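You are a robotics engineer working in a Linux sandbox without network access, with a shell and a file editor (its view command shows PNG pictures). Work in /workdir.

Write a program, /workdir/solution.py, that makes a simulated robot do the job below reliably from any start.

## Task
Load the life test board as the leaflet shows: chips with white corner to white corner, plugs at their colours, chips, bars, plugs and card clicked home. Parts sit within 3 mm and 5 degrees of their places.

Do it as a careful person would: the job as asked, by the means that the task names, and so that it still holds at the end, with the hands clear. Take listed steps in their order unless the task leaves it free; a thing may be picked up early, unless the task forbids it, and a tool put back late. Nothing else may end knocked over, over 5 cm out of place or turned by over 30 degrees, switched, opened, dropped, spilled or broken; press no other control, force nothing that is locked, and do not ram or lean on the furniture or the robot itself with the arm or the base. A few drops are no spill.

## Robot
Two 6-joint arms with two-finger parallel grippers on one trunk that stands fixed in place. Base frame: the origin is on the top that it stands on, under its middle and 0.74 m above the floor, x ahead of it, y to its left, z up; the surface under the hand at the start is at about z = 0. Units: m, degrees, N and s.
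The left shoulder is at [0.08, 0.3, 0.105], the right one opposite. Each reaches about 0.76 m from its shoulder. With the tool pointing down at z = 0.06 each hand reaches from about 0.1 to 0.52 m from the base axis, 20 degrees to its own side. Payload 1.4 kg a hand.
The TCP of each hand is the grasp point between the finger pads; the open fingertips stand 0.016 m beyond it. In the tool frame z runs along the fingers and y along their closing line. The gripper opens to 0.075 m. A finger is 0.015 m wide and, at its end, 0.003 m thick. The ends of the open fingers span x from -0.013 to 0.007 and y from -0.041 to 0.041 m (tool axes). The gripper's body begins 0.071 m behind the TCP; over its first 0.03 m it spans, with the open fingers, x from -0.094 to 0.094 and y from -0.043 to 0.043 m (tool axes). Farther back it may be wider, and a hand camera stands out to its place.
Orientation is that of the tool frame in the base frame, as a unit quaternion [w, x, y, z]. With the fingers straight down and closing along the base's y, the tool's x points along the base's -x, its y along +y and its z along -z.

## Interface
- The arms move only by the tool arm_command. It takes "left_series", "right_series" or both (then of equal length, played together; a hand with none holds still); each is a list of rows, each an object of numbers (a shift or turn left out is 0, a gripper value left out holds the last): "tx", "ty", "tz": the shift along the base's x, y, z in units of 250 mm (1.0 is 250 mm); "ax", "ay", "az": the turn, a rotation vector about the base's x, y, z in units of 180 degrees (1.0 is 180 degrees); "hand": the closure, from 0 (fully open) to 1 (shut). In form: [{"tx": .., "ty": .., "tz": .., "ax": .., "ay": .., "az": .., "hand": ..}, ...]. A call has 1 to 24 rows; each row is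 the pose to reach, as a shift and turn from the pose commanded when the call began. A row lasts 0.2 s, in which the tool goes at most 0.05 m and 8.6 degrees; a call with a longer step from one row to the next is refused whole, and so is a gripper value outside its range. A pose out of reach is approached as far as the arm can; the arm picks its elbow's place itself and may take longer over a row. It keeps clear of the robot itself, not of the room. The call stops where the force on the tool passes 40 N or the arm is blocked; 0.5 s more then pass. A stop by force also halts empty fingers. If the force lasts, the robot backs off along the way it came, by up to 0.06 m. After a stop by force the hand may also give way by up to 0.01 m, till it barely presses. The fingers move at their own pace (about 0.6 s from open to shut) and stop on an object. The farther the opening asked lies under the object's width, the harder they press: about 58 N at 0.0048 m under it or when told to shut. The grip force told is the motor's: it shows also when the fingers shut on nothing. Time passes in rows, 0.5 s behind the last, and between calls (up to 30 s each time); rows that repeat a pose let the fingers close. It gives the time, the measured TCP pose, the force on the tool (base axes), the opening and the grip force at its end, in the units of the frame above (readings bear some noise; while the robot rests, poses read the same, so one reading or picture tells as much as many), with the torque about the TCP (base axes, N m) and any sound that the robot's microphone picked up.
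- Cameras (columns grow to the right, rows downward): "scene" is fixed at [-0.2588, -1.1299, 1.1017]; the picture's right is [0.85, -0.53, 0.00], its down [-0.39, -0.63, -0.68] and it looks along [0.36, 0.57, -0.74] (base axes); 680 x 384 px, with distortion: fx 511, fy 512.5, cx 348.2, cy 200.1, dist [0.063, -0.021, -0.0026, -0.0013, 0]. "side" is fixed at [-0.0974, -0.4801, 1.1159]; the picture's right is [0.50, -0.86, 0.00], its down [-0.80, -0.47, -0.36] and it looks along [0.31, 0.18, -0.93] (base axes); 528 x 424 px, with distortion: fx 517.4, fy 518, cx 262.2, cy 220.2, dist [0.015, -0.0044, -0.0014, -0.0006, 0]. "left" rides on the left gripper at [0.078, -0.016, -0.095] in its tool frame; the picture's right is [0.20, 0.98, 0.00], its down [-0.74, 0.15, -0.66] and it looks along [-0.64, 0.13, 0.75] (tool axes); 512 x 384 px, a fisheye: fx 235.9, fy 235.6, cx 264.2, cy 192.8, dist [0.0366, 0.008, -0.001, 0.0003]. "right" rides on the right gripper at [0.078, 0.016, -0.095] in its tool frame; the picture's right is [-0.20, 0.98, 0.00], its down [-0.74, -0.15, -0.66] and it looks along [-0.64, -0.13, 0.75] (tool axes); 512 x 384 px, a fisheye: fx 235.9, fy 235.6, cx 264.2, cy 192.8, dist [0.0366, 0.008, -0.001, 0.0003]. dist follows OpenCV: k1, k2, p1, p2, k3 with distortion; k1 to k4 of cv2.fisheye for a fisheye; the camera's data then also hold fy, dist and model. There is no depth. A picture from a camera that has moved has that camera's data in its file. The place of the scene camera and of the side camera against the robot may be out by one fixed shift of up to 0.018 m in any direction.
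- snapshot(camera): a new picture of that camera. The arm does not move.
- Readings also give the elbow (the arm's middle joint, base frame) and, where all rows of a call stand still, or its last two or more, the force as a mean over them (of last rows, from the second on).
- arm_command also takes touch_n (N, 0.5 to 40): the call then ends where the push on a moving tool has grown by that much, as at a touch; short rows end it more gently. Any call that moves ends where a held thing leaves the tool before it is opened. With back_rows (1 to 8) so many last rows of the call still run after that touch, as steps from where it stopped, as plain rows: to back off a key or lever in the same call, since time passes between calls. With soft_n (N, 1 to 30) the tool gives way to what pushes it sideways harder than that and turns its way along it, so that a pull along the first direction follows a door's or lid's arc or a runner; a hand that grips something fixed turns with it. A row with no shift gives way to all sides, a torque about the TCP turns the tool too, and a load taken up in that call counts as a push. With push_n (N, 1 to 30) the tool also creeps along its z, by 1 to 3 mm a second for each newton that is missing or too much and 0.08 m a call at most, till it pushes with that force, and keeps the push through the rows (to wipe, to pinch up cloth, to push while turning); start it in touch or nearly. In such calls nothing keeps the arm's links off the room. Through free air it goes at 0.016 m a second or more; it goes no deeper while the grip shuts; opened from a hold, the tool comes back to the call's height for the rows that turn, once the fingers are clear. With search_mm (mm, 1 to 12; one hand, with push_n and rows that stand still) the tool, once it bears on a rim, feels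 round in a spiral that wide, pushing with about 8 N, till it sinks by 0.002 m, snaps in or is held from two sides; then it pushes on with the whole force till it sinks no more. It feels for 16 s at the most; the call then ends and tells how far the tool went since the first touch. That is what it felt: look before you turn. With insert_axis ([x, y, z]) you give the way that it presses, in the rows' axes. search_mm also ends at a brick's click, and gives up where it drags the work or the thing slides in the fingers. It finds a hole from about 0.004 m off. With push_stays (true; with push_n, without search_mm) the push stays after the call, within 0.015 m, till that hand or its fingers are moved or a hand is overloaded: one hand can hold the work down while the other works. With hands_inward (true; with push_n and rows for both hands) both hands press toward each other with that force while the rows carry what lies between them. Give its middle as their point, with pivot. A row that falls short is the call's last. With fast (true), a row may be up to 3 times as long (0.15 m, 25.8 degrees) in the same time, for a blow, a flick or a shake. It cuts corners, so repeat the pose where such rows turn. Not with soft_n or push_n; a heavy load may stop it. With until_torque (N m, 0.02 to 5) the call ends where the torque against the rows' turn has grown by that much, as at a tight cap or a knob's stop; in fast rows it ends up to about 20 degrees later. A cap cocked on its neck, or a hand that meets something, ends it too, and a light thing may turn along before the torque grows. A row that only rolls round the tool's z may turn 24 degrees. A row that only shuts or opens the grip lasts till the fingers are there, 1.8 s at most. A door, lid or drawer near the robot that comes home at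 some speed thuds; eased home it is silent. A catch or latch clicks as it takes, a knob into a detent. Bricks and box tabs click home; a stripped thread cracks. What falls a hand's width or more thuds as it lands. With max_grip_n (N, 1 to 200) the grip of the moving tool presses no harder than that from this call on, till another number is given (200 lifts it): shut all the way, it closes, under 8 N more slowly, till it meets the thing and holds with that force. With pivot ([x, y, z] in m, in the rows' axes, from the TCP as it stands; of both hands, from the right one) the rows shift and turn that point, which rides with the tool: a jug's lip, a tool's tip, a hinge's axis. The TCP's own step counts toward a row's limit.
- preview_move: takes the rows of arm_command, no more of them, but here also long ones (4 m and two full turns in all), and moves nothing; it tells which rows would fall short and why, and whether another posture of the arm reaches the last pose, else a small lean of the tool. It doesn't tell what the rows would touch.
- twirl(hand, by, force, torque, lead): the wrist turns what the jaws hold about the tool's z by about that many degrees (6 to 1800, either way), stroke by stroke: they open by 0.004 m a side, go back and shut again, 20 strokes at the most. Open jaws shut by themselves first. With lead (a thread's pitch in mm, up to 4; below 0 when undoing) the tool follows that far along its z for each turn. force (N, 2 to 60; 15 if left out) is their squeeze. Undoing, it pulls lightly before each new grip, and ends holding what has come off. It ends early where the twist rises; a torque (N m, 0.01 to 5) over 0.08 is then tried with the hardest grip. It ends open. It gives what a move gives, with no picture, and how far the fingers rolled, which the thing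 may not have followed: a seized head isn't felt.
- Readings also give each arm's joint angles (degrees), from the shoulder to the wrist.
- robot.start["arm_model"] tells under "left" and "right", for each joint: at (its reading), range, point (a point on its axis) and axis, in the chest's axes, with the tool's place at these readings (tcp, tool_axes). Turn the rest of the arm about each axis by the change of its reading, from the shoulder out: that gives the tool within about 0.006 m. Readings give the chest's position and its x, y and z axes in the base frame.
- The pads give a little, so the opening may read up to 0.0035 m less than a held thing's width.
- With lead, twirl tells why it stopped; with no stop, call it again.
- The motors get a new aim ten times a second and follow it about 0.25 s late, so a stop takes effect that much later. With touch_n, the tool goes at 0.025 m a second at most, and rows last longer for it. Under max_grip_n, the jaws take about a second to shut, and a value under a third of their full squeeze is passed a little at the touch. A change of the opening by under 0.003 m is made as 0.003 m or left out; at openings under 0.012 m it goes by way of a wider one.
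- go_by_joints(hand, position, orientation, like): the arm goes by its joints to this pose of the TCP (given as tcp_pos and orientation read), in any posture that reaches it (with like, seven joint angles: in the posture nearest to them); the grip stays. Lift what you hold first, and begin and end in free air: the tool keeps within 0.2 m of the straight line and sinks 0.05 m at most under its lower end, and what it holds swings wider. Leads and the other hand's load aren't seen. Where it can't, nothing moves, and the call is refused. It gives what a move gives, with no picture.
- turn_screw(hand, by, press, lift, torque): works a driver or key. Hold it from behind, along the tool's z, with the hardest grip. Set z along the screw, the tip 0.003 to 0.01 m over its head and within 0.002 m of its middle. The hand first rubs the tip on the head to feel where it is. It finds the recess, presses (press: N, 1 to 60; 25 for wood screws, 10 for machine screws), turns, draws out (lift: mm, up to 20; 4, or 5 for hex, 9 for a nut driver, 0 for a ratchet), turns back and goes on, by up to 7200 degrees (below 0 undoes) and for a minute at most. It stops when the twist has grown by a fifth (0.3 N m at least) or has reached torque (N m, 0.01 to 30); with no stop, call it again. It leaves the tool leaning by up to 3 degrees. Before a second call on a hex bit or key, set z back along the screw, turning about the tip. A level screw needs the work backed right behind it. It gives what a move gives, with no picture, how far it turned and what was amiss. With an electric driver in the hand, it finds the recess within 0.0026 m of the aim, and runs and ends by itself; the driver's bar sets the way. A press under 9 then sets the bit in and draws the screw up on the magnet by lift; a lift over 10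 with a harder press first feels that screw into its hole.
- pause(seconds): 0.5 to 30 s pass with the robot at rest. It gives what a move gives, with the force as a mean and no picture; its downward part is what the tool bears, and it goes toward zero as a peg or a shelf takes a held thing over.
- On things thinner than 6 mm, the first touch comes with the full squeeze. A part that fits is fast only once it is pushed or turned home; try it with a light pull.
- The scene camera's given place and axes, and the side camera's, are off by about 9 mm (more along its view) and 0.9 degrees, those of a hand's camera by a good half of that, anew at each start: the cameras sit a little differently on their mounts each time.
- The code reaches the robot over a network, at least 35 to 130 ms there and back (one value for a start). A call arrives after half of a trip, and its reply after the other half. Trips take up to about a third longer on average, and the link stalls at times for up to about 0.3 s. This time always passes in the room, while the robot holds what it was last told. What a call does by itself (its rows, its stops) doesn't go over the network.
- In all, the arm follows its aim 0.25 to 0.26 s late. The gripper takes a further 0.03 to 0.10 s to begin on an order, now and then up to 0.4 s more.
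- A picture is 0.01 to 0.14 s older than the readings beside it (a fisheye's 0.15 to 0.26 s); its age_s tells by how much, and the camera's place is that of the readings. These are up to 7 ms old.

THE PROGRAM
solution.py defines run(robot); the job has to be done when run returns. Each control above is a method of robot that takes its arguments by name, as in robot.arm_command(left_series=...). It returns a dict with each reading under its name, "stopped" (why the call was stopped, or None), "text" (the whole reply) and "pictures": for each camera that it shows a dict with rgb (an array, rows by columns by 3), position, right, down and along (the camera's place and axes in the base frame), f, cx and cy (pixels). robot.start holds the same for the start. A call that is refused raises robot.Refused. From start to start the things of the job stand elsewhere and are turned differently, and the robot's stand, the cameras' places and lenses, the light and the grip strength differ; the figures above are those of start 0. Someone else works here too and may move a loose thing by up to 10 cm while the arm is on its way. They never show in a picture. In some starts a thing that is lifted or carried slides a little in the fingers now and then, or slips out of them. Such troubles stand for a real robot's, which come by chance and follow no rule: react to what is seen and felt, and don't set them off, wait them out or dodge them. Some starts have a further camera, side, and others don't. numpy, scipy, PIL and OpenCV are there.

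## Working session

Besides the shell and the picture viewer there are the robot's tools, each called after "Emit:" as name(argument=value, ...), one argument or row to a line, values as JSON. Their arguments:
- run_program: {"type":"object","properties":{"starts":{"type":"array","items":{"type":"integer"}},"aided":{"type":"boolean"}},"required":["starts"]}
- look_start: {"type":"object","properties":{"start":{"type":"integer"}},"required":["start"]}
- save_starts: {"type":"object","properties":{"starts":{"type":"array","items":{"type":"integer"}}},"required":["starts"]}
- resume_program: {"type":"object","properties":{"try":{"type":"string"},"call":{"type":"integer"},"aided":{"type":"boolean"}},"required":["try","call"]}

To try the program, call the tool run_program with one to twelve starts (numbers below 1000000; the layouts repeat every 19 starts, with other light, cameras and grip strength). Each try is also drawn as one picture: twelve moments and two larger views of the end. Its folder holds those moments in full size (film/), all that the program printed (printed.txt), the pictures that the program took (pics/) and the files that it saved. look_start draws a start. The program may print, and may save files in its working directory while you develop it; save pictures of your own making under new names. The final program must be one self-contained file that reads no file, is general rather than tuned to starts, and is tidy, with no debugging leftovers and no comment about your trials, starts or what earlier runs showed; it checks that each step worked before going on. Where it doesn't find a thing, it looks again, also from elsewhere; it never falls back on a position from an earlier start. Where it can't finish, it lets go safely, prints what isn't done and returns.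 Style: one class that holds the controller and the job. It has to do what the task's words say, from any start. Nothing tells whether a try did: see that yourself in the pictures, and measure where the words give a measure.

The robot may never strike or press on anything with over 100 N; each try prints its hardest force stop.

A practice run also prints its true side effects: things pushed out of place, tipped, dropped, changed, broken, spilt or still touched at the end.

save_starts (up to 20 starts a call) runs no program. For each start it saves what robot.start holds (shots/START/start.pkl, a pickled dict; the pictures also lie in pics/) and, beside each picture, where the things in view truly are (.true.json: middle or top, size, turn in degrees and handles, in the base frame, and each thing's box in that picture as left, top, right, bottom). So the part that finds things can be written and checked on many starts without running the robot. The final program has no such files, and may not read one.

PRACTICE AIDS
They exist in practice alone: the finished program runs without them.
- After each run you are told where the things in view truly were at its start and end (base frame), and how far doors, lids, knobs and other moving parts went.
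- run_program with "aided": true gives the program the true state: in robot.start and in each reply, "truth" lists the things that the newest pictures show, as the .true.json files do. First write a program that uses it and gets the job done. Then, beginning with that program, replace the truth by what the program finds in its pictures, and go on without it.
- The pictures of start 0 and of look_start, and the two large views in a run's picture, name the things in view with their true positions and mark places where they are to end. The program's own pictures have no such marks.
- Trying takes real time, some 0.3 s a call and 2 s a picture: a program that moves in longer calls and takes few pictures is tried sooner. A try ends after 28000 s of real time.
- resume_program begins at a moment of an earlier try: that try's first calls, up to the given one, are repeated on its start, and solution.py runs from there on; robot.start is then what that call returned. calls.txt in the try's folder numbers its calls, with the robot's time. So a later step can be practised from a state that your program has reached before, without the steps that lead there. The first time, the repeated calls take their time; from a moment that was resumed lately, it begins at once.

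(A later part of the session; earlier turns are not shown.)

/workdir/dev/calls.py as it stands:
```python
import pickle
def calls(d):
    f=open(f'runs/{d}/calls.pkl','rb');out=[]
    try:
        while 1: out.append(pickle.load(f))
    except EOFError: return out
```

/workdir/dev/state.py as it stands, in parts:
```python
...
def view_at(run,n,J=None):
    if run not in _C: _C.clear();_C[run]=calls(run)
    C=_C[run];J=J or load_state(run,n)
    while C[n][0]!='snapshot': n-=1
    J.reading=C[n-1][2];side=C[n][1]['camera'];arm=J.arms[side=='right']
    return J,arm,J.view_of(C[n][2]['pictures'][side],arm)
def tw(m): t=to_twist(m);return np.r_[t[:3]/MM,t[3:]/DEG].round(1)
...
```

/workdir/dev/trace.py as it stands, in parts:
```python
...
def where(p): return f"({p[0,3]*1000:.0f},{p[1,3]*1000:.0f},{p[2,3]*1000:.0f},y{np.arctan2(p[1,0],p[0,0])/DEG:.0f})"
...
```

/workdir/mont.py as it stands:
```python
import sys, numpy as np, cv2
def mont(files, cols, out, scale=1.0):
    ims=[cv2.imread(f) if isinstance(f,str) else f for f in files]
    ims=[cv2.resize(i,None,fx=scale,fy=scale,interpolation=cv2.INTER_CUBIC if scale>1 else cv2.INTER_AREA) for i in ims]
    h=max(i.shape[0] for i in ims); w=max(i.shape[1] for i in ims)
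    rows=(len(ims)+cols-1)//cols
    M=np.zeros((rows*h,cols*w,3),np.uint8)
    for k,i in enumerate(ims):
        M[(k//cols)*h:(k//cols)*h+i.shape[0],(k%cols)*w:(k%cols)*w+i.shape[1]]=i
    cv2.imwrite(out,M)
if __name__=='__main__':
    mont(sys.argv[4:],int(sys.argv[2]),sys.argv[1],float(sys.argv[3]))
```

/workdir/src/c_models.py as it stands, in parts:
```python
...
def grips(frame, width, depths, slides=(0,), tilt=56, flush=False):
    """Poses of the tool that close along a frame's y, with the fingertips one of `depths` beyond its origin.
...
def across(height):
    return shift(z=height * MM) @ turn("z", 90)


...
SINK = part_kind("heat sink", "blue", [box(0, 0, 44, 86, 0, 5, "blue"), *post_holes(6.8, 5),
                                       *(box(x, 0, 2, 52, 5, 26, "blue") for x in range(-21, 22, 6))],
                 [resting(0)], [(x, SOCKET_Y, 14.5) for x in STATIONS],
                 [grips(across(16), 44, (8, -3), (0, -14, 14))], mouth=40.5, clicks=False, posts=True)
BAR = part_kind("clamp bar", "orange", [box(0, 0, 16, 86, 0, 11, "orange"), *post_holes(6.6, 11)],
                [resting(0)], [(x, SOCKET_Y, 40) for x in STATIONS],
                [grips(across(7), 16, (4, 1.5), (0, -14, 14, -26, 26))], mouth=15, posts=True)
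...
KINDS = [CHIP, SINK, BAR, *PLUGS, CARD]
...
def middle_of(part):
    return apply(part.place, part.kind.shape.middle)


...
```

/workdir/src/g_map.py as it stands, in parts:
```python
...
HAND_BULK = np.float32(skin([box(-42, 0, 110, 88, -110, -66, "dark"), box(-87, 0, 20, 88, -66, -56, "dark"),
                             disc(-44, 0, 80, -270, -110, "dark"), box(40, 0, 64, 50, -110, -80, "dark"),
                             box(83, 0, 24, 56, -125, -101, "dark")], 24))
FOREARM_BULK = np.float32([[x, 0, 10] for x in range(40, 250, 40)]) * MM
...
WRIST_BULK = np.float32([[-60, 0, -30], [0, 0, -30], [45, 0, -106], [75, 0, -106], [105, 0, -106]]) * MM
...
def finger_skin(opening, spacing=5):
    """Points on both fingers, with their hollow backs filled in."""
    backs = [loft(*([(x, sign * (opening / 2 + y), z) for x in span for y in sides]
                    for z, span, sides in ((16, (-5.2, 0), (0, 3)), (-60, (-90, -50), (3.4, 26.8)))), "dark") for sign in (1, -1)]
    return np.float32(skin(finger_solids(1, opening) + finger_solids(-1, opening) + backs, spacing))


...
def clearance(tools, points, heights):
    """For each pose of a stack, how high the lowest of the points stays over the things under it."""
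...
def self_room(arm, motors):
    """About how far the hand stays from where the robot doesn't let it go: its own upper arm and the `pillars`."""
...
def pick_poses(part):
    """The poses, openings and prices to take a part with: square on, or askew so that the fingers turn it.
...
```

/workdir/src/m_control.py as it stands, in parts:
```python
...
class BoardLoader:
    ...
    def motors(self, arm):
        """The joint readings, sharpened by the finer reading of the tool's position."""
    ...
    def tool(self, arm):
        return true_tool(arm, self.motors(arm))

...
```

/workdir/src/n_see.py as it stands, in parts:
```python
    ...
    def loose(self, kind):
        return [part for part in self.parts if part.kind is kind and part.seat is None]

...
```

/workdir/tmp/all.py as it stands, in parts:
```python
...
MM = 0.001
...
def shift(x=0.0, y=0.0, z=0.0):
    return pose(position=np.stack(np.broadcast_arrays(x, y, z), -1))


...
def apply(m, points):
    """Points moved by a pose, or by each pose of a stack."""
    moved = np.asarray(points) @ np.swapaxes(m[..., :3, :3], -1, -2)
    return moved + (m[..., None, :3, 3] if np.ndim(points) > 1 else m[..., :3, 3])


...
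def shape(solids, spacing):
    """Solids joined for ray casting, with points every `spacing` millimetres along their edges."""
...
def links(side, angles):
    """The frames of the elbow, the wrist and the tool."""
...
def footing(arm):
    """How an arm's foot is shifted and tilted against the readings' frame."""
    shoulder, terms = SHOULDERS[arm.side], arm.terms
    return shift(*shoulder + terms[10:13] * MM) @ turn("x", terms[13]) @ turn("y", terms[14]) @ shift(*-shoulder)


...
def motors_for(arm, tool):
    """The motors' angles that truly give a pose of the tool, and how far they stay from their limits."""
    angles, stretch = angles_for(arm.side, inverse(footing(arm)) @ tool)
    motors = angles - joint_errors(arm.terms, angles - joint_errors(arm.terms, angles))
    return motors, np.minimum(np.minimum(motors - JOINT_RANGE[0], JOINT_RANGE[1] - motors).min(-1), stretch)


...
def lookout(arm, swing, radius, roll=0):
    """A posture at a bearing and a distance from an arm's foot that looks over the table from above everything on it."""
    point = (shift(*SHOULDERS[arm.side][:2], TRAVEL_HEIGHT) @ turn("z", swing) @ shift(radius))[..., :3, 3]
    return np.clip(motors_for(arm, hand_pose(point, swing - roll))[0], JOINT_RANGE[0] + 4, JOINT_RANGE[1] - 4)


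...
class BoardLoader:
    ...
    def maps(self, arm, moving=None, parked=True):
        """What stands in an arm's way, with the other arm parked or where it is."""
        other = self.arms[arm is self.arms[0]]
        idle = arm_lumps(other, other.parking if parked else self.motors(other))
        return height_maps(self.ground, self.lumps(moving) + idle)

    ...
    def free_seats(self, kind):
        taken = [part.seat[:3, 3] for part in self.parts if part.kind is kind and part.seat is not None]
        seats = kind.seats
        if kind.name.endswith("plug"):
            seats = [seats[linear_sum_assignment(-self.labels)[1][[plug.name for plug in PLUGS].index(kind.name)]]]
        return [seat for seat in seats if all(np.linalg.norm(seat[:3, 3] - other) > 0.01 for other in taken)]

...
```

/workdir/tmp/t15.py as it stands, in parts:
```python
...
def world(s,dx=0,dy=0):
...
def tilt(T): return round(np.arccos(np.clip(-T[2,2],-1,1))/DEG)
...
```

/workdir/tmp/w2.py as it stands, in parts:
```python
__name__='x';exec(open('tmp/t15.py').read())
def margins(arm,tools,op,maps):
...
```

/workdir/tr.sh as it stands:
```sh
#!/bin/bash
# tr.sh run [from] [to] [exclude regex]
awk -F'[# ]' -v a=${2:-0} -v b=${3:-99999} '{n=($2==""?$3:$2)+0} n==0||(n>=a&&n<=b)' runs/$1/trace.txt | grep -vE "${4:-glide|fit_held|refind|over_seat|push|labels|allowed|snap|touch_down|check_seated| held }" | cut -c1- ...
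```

```bash
cd /workdir && W=170 ./tr.sh 025_start91 277 295 "labels|allowed|glide|refind" ; echo; W=170 ./tr.sh 025_start91 544 586 "labels|allowed|refind" | tail -22
```

```text
#277 t428 plan heat sink (6,544,0,y79) price 1.8 left skew0 open62 w44 tilt 0>0 to (209,121,32,y-89) seat
#292 t448 fit_held [0.2 1.7 0.4 -0.1 -0.4 -0.] w43.6 m0.91
#292 t448 plan heat sink (7,546,0,y79) price 1.3 left held w44 tilt 0>0 to (209,121,32,y-89) seat
 #293 arm_command {'stopped': 'stopped in row 7 (left hand): the held thing left the tool; the commanded pose is now the measured one', 'stopped in row 7 (left hand)': 't
#294 TROUBLE Trouble('the move was stopped') < load step insert enter go_to travel send
#294 t452 plan heat sink (324,469,0,y88) price 2.8 left skew0 open62 w44 tilt 0>0 to (209,121,32,y91) seat
END cpu 163 missing [0, 1, 3, 1, 1, 1, 1]

#568 t836 fit_held [0. 0. 0. 0. 0. 0.] w43.6 m0.36
#568 t836 over_seat [1.3 1. 67.5 8.3 -0.9 -0.4] m0.36
#569 t839 glide free off [0.1 1.1 -1.5] rot [0.3 -0.2 -0.2] F [0.2, -0.7, 0.1]
#570 t840 glide free off [0.3 1.4 -0.6] rot [-0.2 0.3 -0.1] F [-0.7, -0.6, -1.4]
#571 t842 glide touch off [0.3 -0.4 1.] rot [-0.1 -0.1 0.2] F [-1.0, -0.2, -0.4]
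#573 t843 fit_held [0. 0. 0. 0. 0. 0.] w43.6 m0.52
#573 t843 over_seat [0.1 0.4 36.7 -0.3 0.3 -0.4] m0.52
#573 t843 touch_down heat sin [0. 0. 0.] [-0.1 0.2 -3.8 -0.3 0.3 -0.4]
#574 t847 glide touch off [0.7 0.3 21.9] rot [-0.2 0.2 0.] F [5.7, 0.2, 18.3]
#576 t848 fit_held [-0.1 0.1 0. 0.1 0.2 0.1] w43.6 m0.54
#576 t848 over_seat [-0.3 0.8 21.4 -0.3 0.4 -0.2] m0.54
#577 t852 glide touch off [2.3 0.8 0.1] rot [0. -0.7 -0.] F [-0.1, 0.1, -2.3]
#577 TROUBLE Trouble('the part jams in its guides') < load step insert
#577 t852 plan heat sink (78,493,0,y30) price inf left held w44 tilt 55>55 to (208,279,32,y-89) seat
#580 t859 fit_held [-0. -0. -0. -0.4 0.2 0.2] w43.6 m0.52
#581 t862 glide free off [-0.9 0.5 8.4] rot [-0.1 -0.1 0.1] F [-1.8, 2.1, 5.7]
#582 t863 glide free off [-0.6 0.6 15.4] rot [0.4 0.1 -0.2] F [-3.6, 4.4, 12.6]
#583 t866 glide touch off [-0.7 -0.1 22.7] rot [0.4 0.3 -0.1] F [-5.7, 4.0, 20.1]
#584 t866 glide touch off [0.6 -0.1 2.8] rot [0.1 0.1 -0.1] F [-1.7, 0.8, 5.1]
#586 t869 glide touch off [0.5 -1.1 -2.7] rot [-0.2 0.5 -0.] F [0.4, 0.5, -1.8]
#586 t869 plan heat sink (78,493,0,y30) price 32.5 left skew0 open62 w44 tilt 21>21 to (208,279,32,y-89) seat
END cpu 163 missing [0, 1, 3, 1, 1, 1, 1]
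```

```bash
cd /workdir && W=170 ./tr.sh 025_start77 123 175 "labels|allowed" | head -36
```

```text
#123 t203 glide touch off [-1.1 0.3 -1.7] rot [0.1 -0.1 0.1] F [0.7, -0.8, -1.9]
#123 t203 plan chip (127,-195,12,y-104) price 12.0 right skew15 open55 w40 tilt 28>28 to (256,-269,26,y-90) seat
#127 t210 refind moved 1.5 (129,-195,12,y-103) dz-0.5 0.79
#128 t212 glide free off [-0.5 -0. 0.2] rot [-0.2 -0.1 -0.] F [0.7, -0.6, 1.6]
#129 t213 glide free off [0. -0. -1.] rot [-0.2 -0.1 -0.] F [-0.4, -0.3, 0.7]
#131 t214 refind moved 0.5 (129,-195,11,y-104) dz-0.8 0.80
#132 t216 glide free off [0.2 -0.9 0.4] rot [-0.1 -0. 0.1] F [0.3, 1.0, 0.3]
#133 t217 glide free off [-1. 0.6 0.2] rot [0.1 -0.1 0.1] F [1.1, -1.1, 1.1]
#134 t218 glide touch off [-0.1 -0. -0.8] rot [0. 0.1 0.1] F [-0.1, 0.6, 1.4]
#136 t221 glide touch off [0.6 1.1 -3.3] rot [-0. -0.2 0.1] F [-1.1, 0.6, -1.7]
#138 t223 fit_held [4.8 0.3 0.9 -0. 0.2 1.] w39.4 m0.92
#138 t223 plan chip (129,-195,12,y-104) price 3.3 right held w40 tilt 28>28 to (256,-269,26,y-90) seat
#141 t226 fit_held [4.6 0.4 0.7 0.5 1.5 1.] w39.4 m0.96
#141 t226 over_seat [-4.9 -2.4 58.1 0.4 2.1 -0.2] m0.96
#142 t228 glide free off [-0.8 0.2 -0.9] rot [-0.2 -0.1 -0.1] F [-1.3, 0.8, 1.3]
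#143 t230 glide free off [1.6 1.5 -0.1] rot [0.1 -0.1 0.2] F [-0.3, -0.3, 0.3]
#145 t231 fit_held [4.8 0.3 0.8 0.1 0.6 0.9] w39.4 m0.96
#145 t231 over_seat [-0.8 1.6 12.1 -0.2 -0.8 -0.2] m0.96
#146 t233 glide free off [-0.3 -0.3 -1.8] rot [-0.2 0. -0.3] F [0.6, 0.9, 0.2]
#147 t234 glide free off [0.4 0.1 -0.3] rot [0.2 0.2 -0.2] F [0.0, 0.9, 0.5]
#148 t235 glide touch off [-0.8 -0.6 3.8] rot [-0.2 0. 0.1] F [-0.3, 1.6, 4.5]
#150 t237 fit_held [4.8 0.3 0.8 0. 0.1 0.7] w39.4 m0.96
#150 t237 over_seat [4.4 2.7 2.7 -0.2 -0.6 -0.2] m0.96
#150 t237 touch_down chip RIM [4.5 2.7 -0.8 -0.2 -0.6 -0.2]
#151 t238 glide touch off [0.6 0.8 -1.2] rot [0.4 -0.2 0.2] F [-0.5, 0.4, -1.4]
#153 t240 fit_held [4.8 0.3 0.8 0. 0.1 0.7] w39.4 m0.98
#153 t240 over_seat [3.8 3.3 10.7 0.1 -0.4 -0.4] m0.98
#154 t241 glide free off [0.1 1.2 -0.5] rot [0.1 -0.3 0.2] F [1.1, 0.6, 0.5]
#155 t242 glide free off [-0.1 -1. 1.4] rot [-0. 0.1 0.2] F [-1.3, 0.6, 1.0]
#156 t244 glide touch off [-0. 0.2 4.5] rot [-0. 0.2 0.] F [-0.2, 3.2, 6.2]
#158 t245 fit_held [4.8 0.3 0.8 0. 0.1 0.7] w39.1 m0.96
#158 t245 over_seat [0.3 0.1 3.2 0.1 -0.1 -0.1] m0.96
#158 t245 touch_down chip [0. 0. 0.] [0.3 0.1 -0.3 0.1 -0.1 -0.1]
#159 t247 glide touch off [0.9 0.2 -1.3] rot [-0.1 -0. 0.1] F [-0.5, -0.5, -0.9]
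#161 t248 fit_held [4.8 0.3 0.8 0. 0.1 0.7] w39.1 m0.96
#161 t248 over_seat [-0.4 0.9 10.5 0. -0.1 -0.2] m0.96
```

```bash
cd /workdir && cat > tmp/v8.py <<'EOF'
exec(open('pre.py').read()); exec(open('dev/state.py').read())
run=sys.argv[1];ims=[]
for n in map(int,sys.argv[2:]):
    J,arm,v=view_at(run,n)
    im=(255*(v.rgb[:,:,::-1]/255)**.7).astype(np.uint8)
    ims.append(cv2.resize(im[100:384,110:420],None,fx=2,fy=2,interpolation=cv2.INTER_CUBIC))
    if arm.held: print(n,'tips in part frame',(apply(arm.held.grip,np.array([[.0071,0,.016],[-.0052,0,.016]]))/MM).round(1).tolist(),'tool',tw(J.tool(arm)),J.motors(arm).round())
cv2.imwrite('tmp/o.png',np.hstack(ims))
EOF
python tmp/v8.py 025_start77 131 158
```

```text
158 tips in part frame [[1.5, -0.3, 7.9], [-9.4, -0.1, 2.2]] tool [ 256.8 -257.8   45.2  110.6 -112.4   27.9] [ 37.  10. 124.  67. 111. -51.]
```

View /workdir/tmp/o.png

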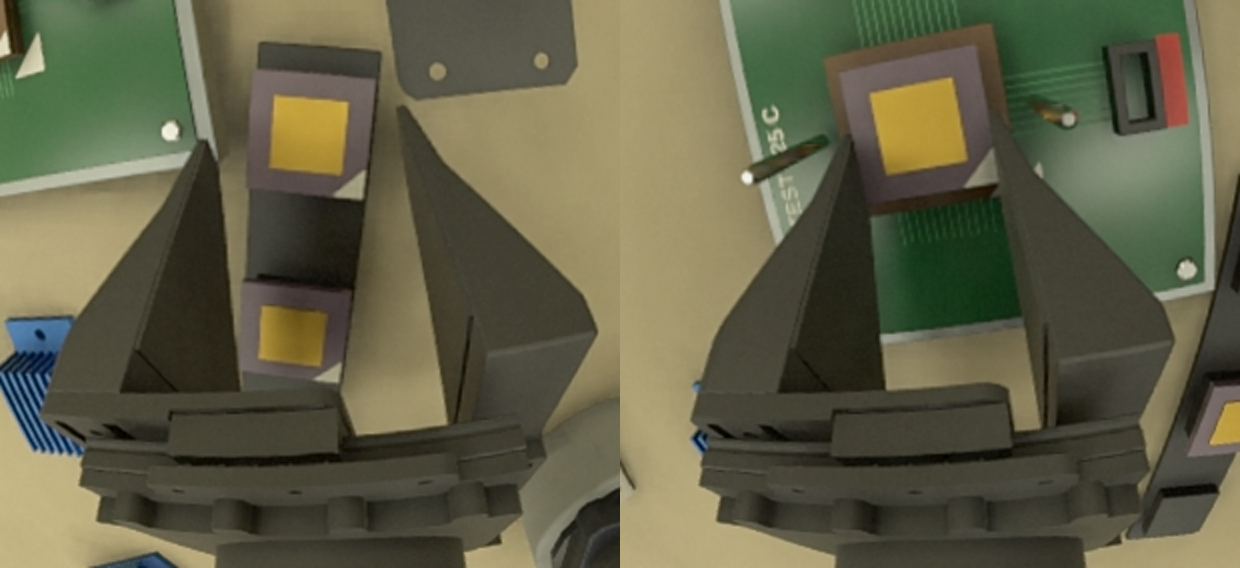

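```bash
cd /workdir && python tmp/v8.py 025_start91 568 576
```

```text
568 tips in part frame [[-0.6, 4.3, 9.1], [-0.5, 16.0, 5.3]] tool [ 222.2  277.9  102.1    0.9 -163.2   -2.3] [ -7.   3. 113.  83.  90.  -3.]
576 tips in part frame [[-0.6, 4.3, 9.1], [-0.5, 16.0, 5.3]] tool [ 222.1  279.5   52.3    1.6 -155.    -3. ] [ -6.  14. 116.  77.  90.  -3.]
```

View /workdir/tmp/o.png

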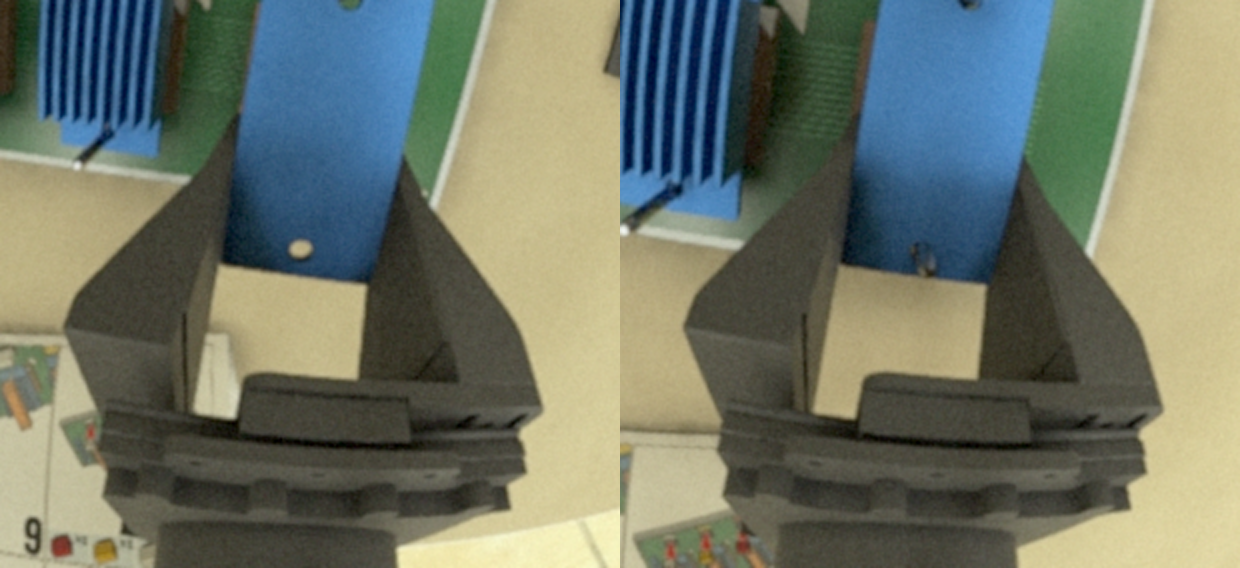

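```bash
cd /workdir && for d in runs/*; do [ -f $d/trace.txt ] || continue; n=$(grep -c "plan .*held" $d/trace.txt); [ $n -gt 0 ] || continue; echo -n "${d#runs/}:$n"; grep -B3 "left the tool" $d/trace.txt | grep -E "plan|left the tool" | sed -E "s/.* plan ([a-z]+).*/ \1/; s/ *(#[0-9]+).*row ([0-9]+) \(.*/ SLIP\1/" | tr -d '\n'; echo -n "; "; done; echo; grep -h "thud" runs/*/trace.txt | cut -c1-60,200-330 | head -8; grep -h "left the tool" runs/025_start91/trace.txt | cut -c150-600
```

```text
014_start19:12; 014_start25:20; 016_start19:14 SLIP#823; 016_start25:2; 016_start29:2; 016_start30:17; 017_start19:14; 017_start20:10 SLIP#152; 017_start21:8; 018_start19:9; 018_start20:8; 018_start22:19; 019_start38:18; 019_start41:17; 019_start43:26; 019_start45:18 yellow SLIP#746; 019_start48:13 SLIP#82 SLIP#124; 019_start49:20; 025_start77:20; 025_start78:20; 025_start90:16; 025_start91:24 heat SLIP#293 SLIP#470; 
  #555 arm_command {"right joints allow a turn about the too
ow 7 (left hand)': 'the held thing left the tool; the commanded pose is now the measured one'}
ow 5 (left hand)': 'the held thing left the tool; the commanded pose is now the measured one'}
```

```bash
cd /workdir && for a in "016_start19 823" "017_start20 152" "019_start45 746" "019_start48 82" "019_start48 124"; do set -- $a; echo "== $a"; W=130 ./tr.sh $1 $(($2-14)) $(($2+130)) "labels|allowed|glide|refind|over_seat|push|touch_down|fit_held|snap|END|arm_command" | grep -B2 -A3 -m1 TROUBLE | grep -v "^--" | sed -E 's/ price.*(seat|spot)$//' | cut -c1-120; done
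```

```text
== 016_start19 823
#812 t863 survey board (240,-350,0,y-90) leaflet (549,-463,0,y-80) chi(256,-430,23,y-90)0.72 chi(256,-350,23,y-90)0.83 c
#812 t863 plan white plug (366,-216,0,y28)
#814 TROUBLE Trouble('no clear way') < load step pick go_to travel
#815 t882 plan white plug (366,-216,0,y28)
#817 TROUBLE Trouble('no clear way') < load step pick go_to travel
#818 t888 plan white plug (366,-216,0,y28)
== 017_start20 152
== 019_start45 746
#745 t887 plan yellow plug (187,-596,0,y-151)
#747 TROUBLE Trouble('the move was stopped') < load step insert enter go_to travel send
#812 t967 survey board (239,-348,0,y-90) leaflet (552,-445,0,y-82) chi(255,-428,23,y-90)0.79 chi(255,-268,23,y-90)0.82 c
#812 t967 plan yellow plug (202,-550,7,y84)
#817 TROUBLE Trouble('the part needs another grip') < load step pick
== 019_start48 82
== 019_start48 124
```

```bash
cd /workdir && grep -A2 "left the tool" runs/019_start48/trace.txt runs/017_start20/trace.txt runs/016_start19/trace.txt -h | cut -c1-170; python sum.py 019_start48 019_start43 | cut -c1-260 | head -40
```

```text
 #82 arm_command {'stopped': 'stopped in row 5 (left hand): the held thing left the tool; the commanded pose is now the measured one', 'stopped in row 5 (left hand)': 'th
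#83 TROUBLE Trouble('the move was stopped') < load step pick rise glide send
#84 t101 glide touch off [0.2 -0.3 -1.2] rot [0.1 -0.1 0.] F [0.9, -0.2, -1.0]
--
 #124 arm_command {'stopped': 'stopped in row 5 (right hand): the held thing left the tool; the commanded pose is now the measured one', 'stopped in row 5 (right hand)': 
#125 TROUBLE Trouble('the move was stopped') < load step pick rise glide send
#126 t154 glide touch off [3.4 -2.5 -3.3] rot [0.2 0.3 0.1] F [-1.1, -0.3, -0.5]
--
 #152 arm_command {'stopped': 'stopped in row 5 (right hand): the held thing left the tool; the commanded pose is now the measured one', 'stopped in row 5 (right hand)': 
#153 TROUBLE Trouble('the move was stopped') < load step pick rise glide send
#154 t172 glide touch off [0.1 0.1 -2.5] rot [0. 0.2 0.1] F [0.0, 0.1, -0.4]
--
 #823 arm_command {'stopped': 'stopped in row 1 (right hand): the held thing left the tool; the commanded pose is now the measured one', 'stopped in row 1 (right hand)': 
END cpu 98 missing [0, 0, 0, 1, 1, 1, 1]
== 019_start48
#68 survey 
#68 chip(184,180,12,y-90) 3.9L {#82 ar'stopped in row 5 (left hand): the held thing} [#83 the move was stopped <send] 
#84 chip(184,103,12,y-90) 2.7R >TR0 
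#112 chip(85,-105,0,y-60) 2.8R {#124 a'stopped in row 5 (right hand): the held thin} [#125 the move was stopped <send] 
#126 chip(183,32,12,y-90) 3.0R >SR7 rim0.9 p-3.7 *snap 
#240 survey 
#240 chip(86,-106,12,y-60) 2.5R >SR1 rim0.7 p-2.3 *snap 
#289 chip(185,179,12,y-89) 8.1R >SR28 rim0.4 p-2.6 *snap 
#339 heat(389,-127,0,y114) 2.2R >SR14 p-5.6 
#373 heat(101,28,0,y-7) 2.7R >SR7 p-4.1 
#407 heat(295,95,0,y103) 3.5R >SR7 p-4.7 
#441 clamp(271,-471,0,y95) 1.7R >SR7 p-4.5 *snap 
#478 clamp(240,-651,0,y12) 2.0R >SR7 p-4.3 *snap 
#515 clamp(330,-551,0,y63) 2.6R >SR0 p-4.7 *snap 
#552 white(94,-553,7,y111) 22.1R >TR57 
#578 white(225,-595,0,y60) 6.3R >TR14 
#604 white(260,-525,0,y180) 6.3R >SR14 rim-1.9 p-2.5 *snap 
#689 yellow(148,-346,7,y-36) infL 
#754 survey 
#794 yellow(148,-347,7,y-36) infL 
#859 survey 
#899 yellow(148,-345,7,y-37) infL 
#964 survey 
#1004 yellow(148,-346,7,y-36) infL 
#1069 survey 
#1109 yellow(148,-345,7,y-36) infL 
#1174 survey 
#1214 yellow(149,-346,7,y-36) infL 
#1279 survey 
#1319 yellow(147,-345,7,y-36) infL 
#1384 survey 
#1424 yellow(148,-347,7,y-36) infL 
#1489 survey 
#1529 yellow(147,-345,7,y-36) infL 
#1594 survey 
END cpu 197 missing [0, 0, 0, 0, 1, 1, 1]
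== 019_start43
#62 survey 
#62 chip(185,-81,12,y33) 1.5L >SL0 rim0.5 p-0.3 p-0.5 p-0.6 p-1.9 *snap 
```

```bash
cd /workdir && cat > tmp/w4.py <<'EOF'
__name__='x';exec(open('tmp/t15.py').read())
def margins(arm,tools,op,maps,lift=.035):
    motors,spare=motors_for(arm,tools);m2,sp2=motors_for(arm,shift(z=lift)@tools)
    el,wr,_=footing(arm)@np.array(links(arm.side,motors))
    return dict(spare=spare,spH=sp2,own=self_room(arm,motors)/MM,ownH=self_room(arm,m2)/MM,hand=clearance(tools,HAND_BULK,maps.near)/MM,wrist=clearance(wr,WRIST_BULK,maps.wide)/MM,fore=clearance(el,FOREARM_BULK,maps.wide)/MM,
      fing=np.array([clearance(t[None],finger_skin(round(o)),maps.tight)[0] for t,o in zip(tools,op)])/MM),motors
def fill(J,n):
    for k in KINDS[:n]:
        for p,seat in zip([p for p in J.parts if p.kind is k],k.seats if 'plug' not in k.name else J.free_seats(k)): p.seat=seat;p.place=J.board@seat
def show(J,part,tools,op,widths,lift=.035,top=2,tag=None):
    for arm in J.arms:
        ok=(tools[:,2,2]<-.5)&(motors_for(arm,tools)[1]>-4)
        if not ok.any(): continue
        M,motors=margins(arm,tools[ok],op[ok],J.maps(arm,part),lift)
        worst=np.min([M['spare']*2,M['spH']*2+2,M['own'].clip(None,5)/2+3,M['hand'],M['wrist'],M['fore'],np.where(M['fing']>1,99,M['fing']-5)],0)
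        for i in np.argsort(-worst)[:top]: print(' ',arm.side[0],'w%d'%widths[ok][i],'t%d'%tilt(tools[ok][i]),'' if tag is None else tag[ok][i],' '.join(f'{a}{b[i]:.0f}' for a,b in M.items()),motors[i].round().astype(int).tolist())
def park(J,s=124):
    for a in J.arms: a.parking=lookout(a,s if a.side=='left' else -s,.35)
if len(sys.argv)>1:
  for s,n in ((12,3),(10,4),(14,5),(11,5),(15,5)):
    J=world(s);park(J);fill(J,n);part=J.loose(KINDS[n])[0];print(s,part.kind.name,(middle_of(part)/MM).round())
    t,o,pr=pick_poses(part);ok=np.isfinite(pr).ravel()
    show(J,part,t.reshape(-1,4,4)[ok],o.ravel()[ok],np.tile(part.kind.widths,8)[ok],tag=np.repeat([0,0,15,-15,30,-30,45,-45],t.shape[1])[ok])
  J=world(15);park(J);fill(J,1)
  for kind,extra in ((SINK,[grips(across(16),44,(8,-3),(0,-20,20)),grips(shift(z=.016),52,(8,-3),(-13,13))]),(BAR,[grips(across(7),16,(4,1.5),(0,-26,26,-34,34))])):
    part=J.loose(kind)[0]
    for g,w,_ in extra:
        print(kind.name,w[0]);show(J,part,J.board@kind.seats[0]@g,w+8,w,kind.mouth+.015,3,(apply(g,np.array([.001,0,.016]))/MM).round().astype(int))
    fill(J,2)
EOF
time python tmp/w4.py 1
```

```text
12 white plug [ 135. -236.    7.]
  l w26 t42 15 spare30 spH27 own-3 ownH-3 hand5 wrist155 fore177 fing3 [-77, 36, 87, 19, 111, 24]
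  l w26 t42 30 spare32 spH30 own-6 ownH-6 hand13 wrist161 fore191 fing3 [-79, 34, 92, 13, 100, 10]
  r w28 t21 0 spare27 spH17 own-6 ownH-6 hand28 wrist95 fore185 fing1 [3, -9, 147, 61, 78, 34]
  r w28 t21 0 spare27 spH17 own-6 ownH-6 hand28 wrist95 fore185 fing1 [3, -9, 147, 61, 78, 34]
10 yellow plug [ 142. -355.    7.]
  l w28 t48 -45 spare11 spH7 own-16 ownH-15 hand-158 wrist145 fore165 fing-172 [-83, 60, 49, 22, 89, -2]
  l w28 t55 -45 spare19 spH17 own-16 ownH-15 hand-166 wrist123 fore148 fing-177 [-83, 54, 65, 5, 89, -2]
  r w26 t35 15 spare23 spH14 own0 ownH-0 hand10 wrist48 fore170 fing3 [-82, 6, 141, 65, 75, 25]
  r w26 t35 0 spare25 spH15 own-3 ownH-2 hand10 wrist49 fore160 fing3 [-92, 2, 145, 63, 72, 30]
14 red plug [-61. -78.   7.]
  l w26 t21 30 spare13 spH6 own6 ownH6 hand35 wrist107 fore91 fing1 [-94, 47, 69, 75, 109, -58]
  l w26 t21 30 spare12 spH5 own6 ownH6 hand39 wrist110 fore92 fing4 [-94, 47, 68, 76, 109, -58]
  r w26 t35 -45 spare14 spH14 own7 ownH7 hand45 wrist164 fore215 fing3 [132, -15, 143, 33, 119, 57]
  r w26 t42 -30 spare12 spH12 own7 ownH7 hand31 wrist167 fore200 fing3 [134, -24, 153, 20, 119, 40]
11 red plug [  17. -159.    7.]
  l w26 t20 0 spare23 spH21 own9 ownH9 hand28 wrist132 fore183 fing4 [-83, 42, 77, 60, 111, -95]
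  l w26 t20 0 spare23 spH22 own9 ownH9 hand25 wrist129 fore180 fing1 [-83, 42, 77, 59, 111, -95]
  r w26 t20 0 spare29 spH21 own12 ownH17 hand28 wrist97 fore189 fing4 [71, -11, 146, 57, 72, 58]
  r w26 t20 0 spare29 spH22 own11 ownH16 hand25 wrist94 fore186 fing1 [72, -11, 146, 56, 72, 58]
15 red plug [ -16. -123.    7.]
  l w26 t14 -45 spare27 spH24 own7 ownH7 hand82 wrist169 fore63 fing5 [-100, 34, 82, 57, 103, 59]
  l w26 t21 -45 spare30 spH27 own7 ownH7 hand67 wrist123 fore43 fing1 [-97, 31, 88, 51, 109, 61]
  r w28 t21 45 spare18 spH18 own8 ownH8 hand68 wrist150 fore225 fing1 [119, -12, 138, 57, 110, 100]
  r w26 t0 -45 spare22 spH22 own10 ownH10 hand79 wrist155 fore225 fing6 [124, -11, 137, 53, 89, -76]
heat sink 44
  l w44 t14 [ 0 18  8] spare18 spH5 own14 ownH16 hand46 wrist37 fore212 fing12 [-4, 6, 119, 70, 91, -4]
  l w44 t7 [ 0 20 19] spare20 spH7 own10 ownH17 hand59 wrist69 fore205 fing24 [-5, -1, 121, 68, 91, -5]
  l w44 t7 [ 0 19  8] spare23 spH10 own8 ownH15 hand48 wrist86 fore197 fing13 [-5, -1, 124, 65, 91, -5]
heat sink 52
  l w52 t14 [14  0 19] spare20 spH6 own38 ownH49 hand65 wrist151 fore197 fing7 [-37, -11, 132, 68, 80, 52]
  l w52 t7 [13  0 19] spare21 spH8 own34 ownH48 hand86 wrist164 fore225 fing16 [-32, -16, 133, 67, 85, 57]
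  l w52 t0 [13  0 19] spare21 spH9 own27 ownH44 hand61 wrist127 fore232 fing28 [-26, -20, 134, 67, 90, 64]
  r w52 t41 [15  0 18] spare18 spH11 own12 ownH12 hand3 wrist140 fore156 fing19 [72, 44, 64, 32, 77, -13]
  r w52 t34 [15  0 18] spare8 spH-7 own11 ownH11 hand21 wrist159 fore173 fing-2 [72, 53, 44, 49, 80, -14]
  r w52 t48 [15  0 18] spare25 spH20 own13 ownH13 hand-15 wrist161 fore186 fing22 [71, 39, 78, 17, 75, -12]
clamp bar 16
  l w16 t14 [ 0 34  6] spare13 spH6 own24 ownH23 hand82 wrist32 fore225 fing6 [-4, 8, 112, 75, 91, -4]
  l w16 t7 [ 0 26  3] spare18 spH11 own15 ownH18 hand69 wrist78 fore212 fing2 [-5, -1, 119, 70, 91, -5]
  l w16 t7 [ 0 34  3] spare18 spH11 own20 ownH22 hand85 wrist78 fore212 fing3 [-4, 1, 117, 70, 91, -4]
real	0m1.755s
user	0m1.679s
sys	0m0.239s
```

```bash
cd /workdir && W=150 ./tr.sh 025_start91 433 472 "labels|allowed|glide|over_seat|push|survey|END" | cut -c1-110 | head -12; python - <<'EOF'
exec(open('pre.py').read()); exec(open('dev/state.py').read())
C=calls('025_start91')
for n in (292,293):
    k=C[n][1];print(n,C[n][0],len(k.get('left_series',[])),C[n][2].get('left_tcp_pos'),C[n][2].get('left_width'),C[n][2].get('heard'))
print([ (round(r['tx']*250),round(r['ty']*250),round(r['tz']*250)) for r in C[293][1]['left_series'][:9]], C[291][2]['left_tcp_pos'])
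C=calls('019_start45');n=746;side='right' if 'right_series' in C[n][1] else 'left'
print(C[n][2]['stopped'][:30],[ (round(r['tx']*250),round(r['ty']*250),round(r['tz']*250)) for r in C[n][1][side+'_series'][:9]], C[n-2][2][side+'_tcp_pos'],C[n][2][side+'_tcp_pos'])
EOF
```

```text
#433 t637 plan heat sink (73,483,0,y32) price 27.4 left skew0 open62 w44 tilt 21>21 to (207,280,32,y-89) seat
#438 t654 refind moved 3.4 (76,483,-0,y32) dz-0.3 0.68
#442 t658 refind moved 1.3 (76,483,0,y32) dz0.0 0.63
#449 t666 fit_held [0. 0. 0. 0. 0. 0.] w44.2 m0.47
#449 t666 plan heat sink (75,482,0,y32) price inf left held w44 tilt 55>55 to (207,280,32,y-89) seat
#452 t670 fit_held [-0.4 0.4 3.9 2.3 0.5 0.1] w44.2 m0.36
#458 t679 plan heat sink (75,482,0,y32) price 26.2 left skew0 open62 w44 tilt 21>21 to (207,280,32,y-89) seat
#461 t682 refind moved 6.4 (75,488,0,y32) dz0.2 0.67
#465 t686 refind moved 1.3 (75,488,-0,y32) dz-0.4 0.63
 #470 arm_command {'stopped': 'stopped in row 5 (left hand): the held thing left the tool; the commanded pose 
292 snapshot 0 None None None
293 arm_command 24 [0.1796, 0.4935, 0.1019] 0.0 None
[(27, 2, 5), (54, 1, 11), (80, -4, 16), (106, -11, 21), (130, -21, 27), (152, -34, 32), (173, -49, 37), (192, -66, 43), (208, -85, 48)] [0.0107, 0.5374, 0.0632]
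stopped in row 8 (right hand): [(-2, 11, 6), (-3, 22, 12), (-4, 33, 17), (-5, 45, 22), (-4, 57, 28), (-4, 69, 33), (-3, 82, 38), (-1, 94, 43), (1, 106, 49)] [0.1873, -0.6077, 0.07] [0.1859, -0.5234, 0.1155]
```

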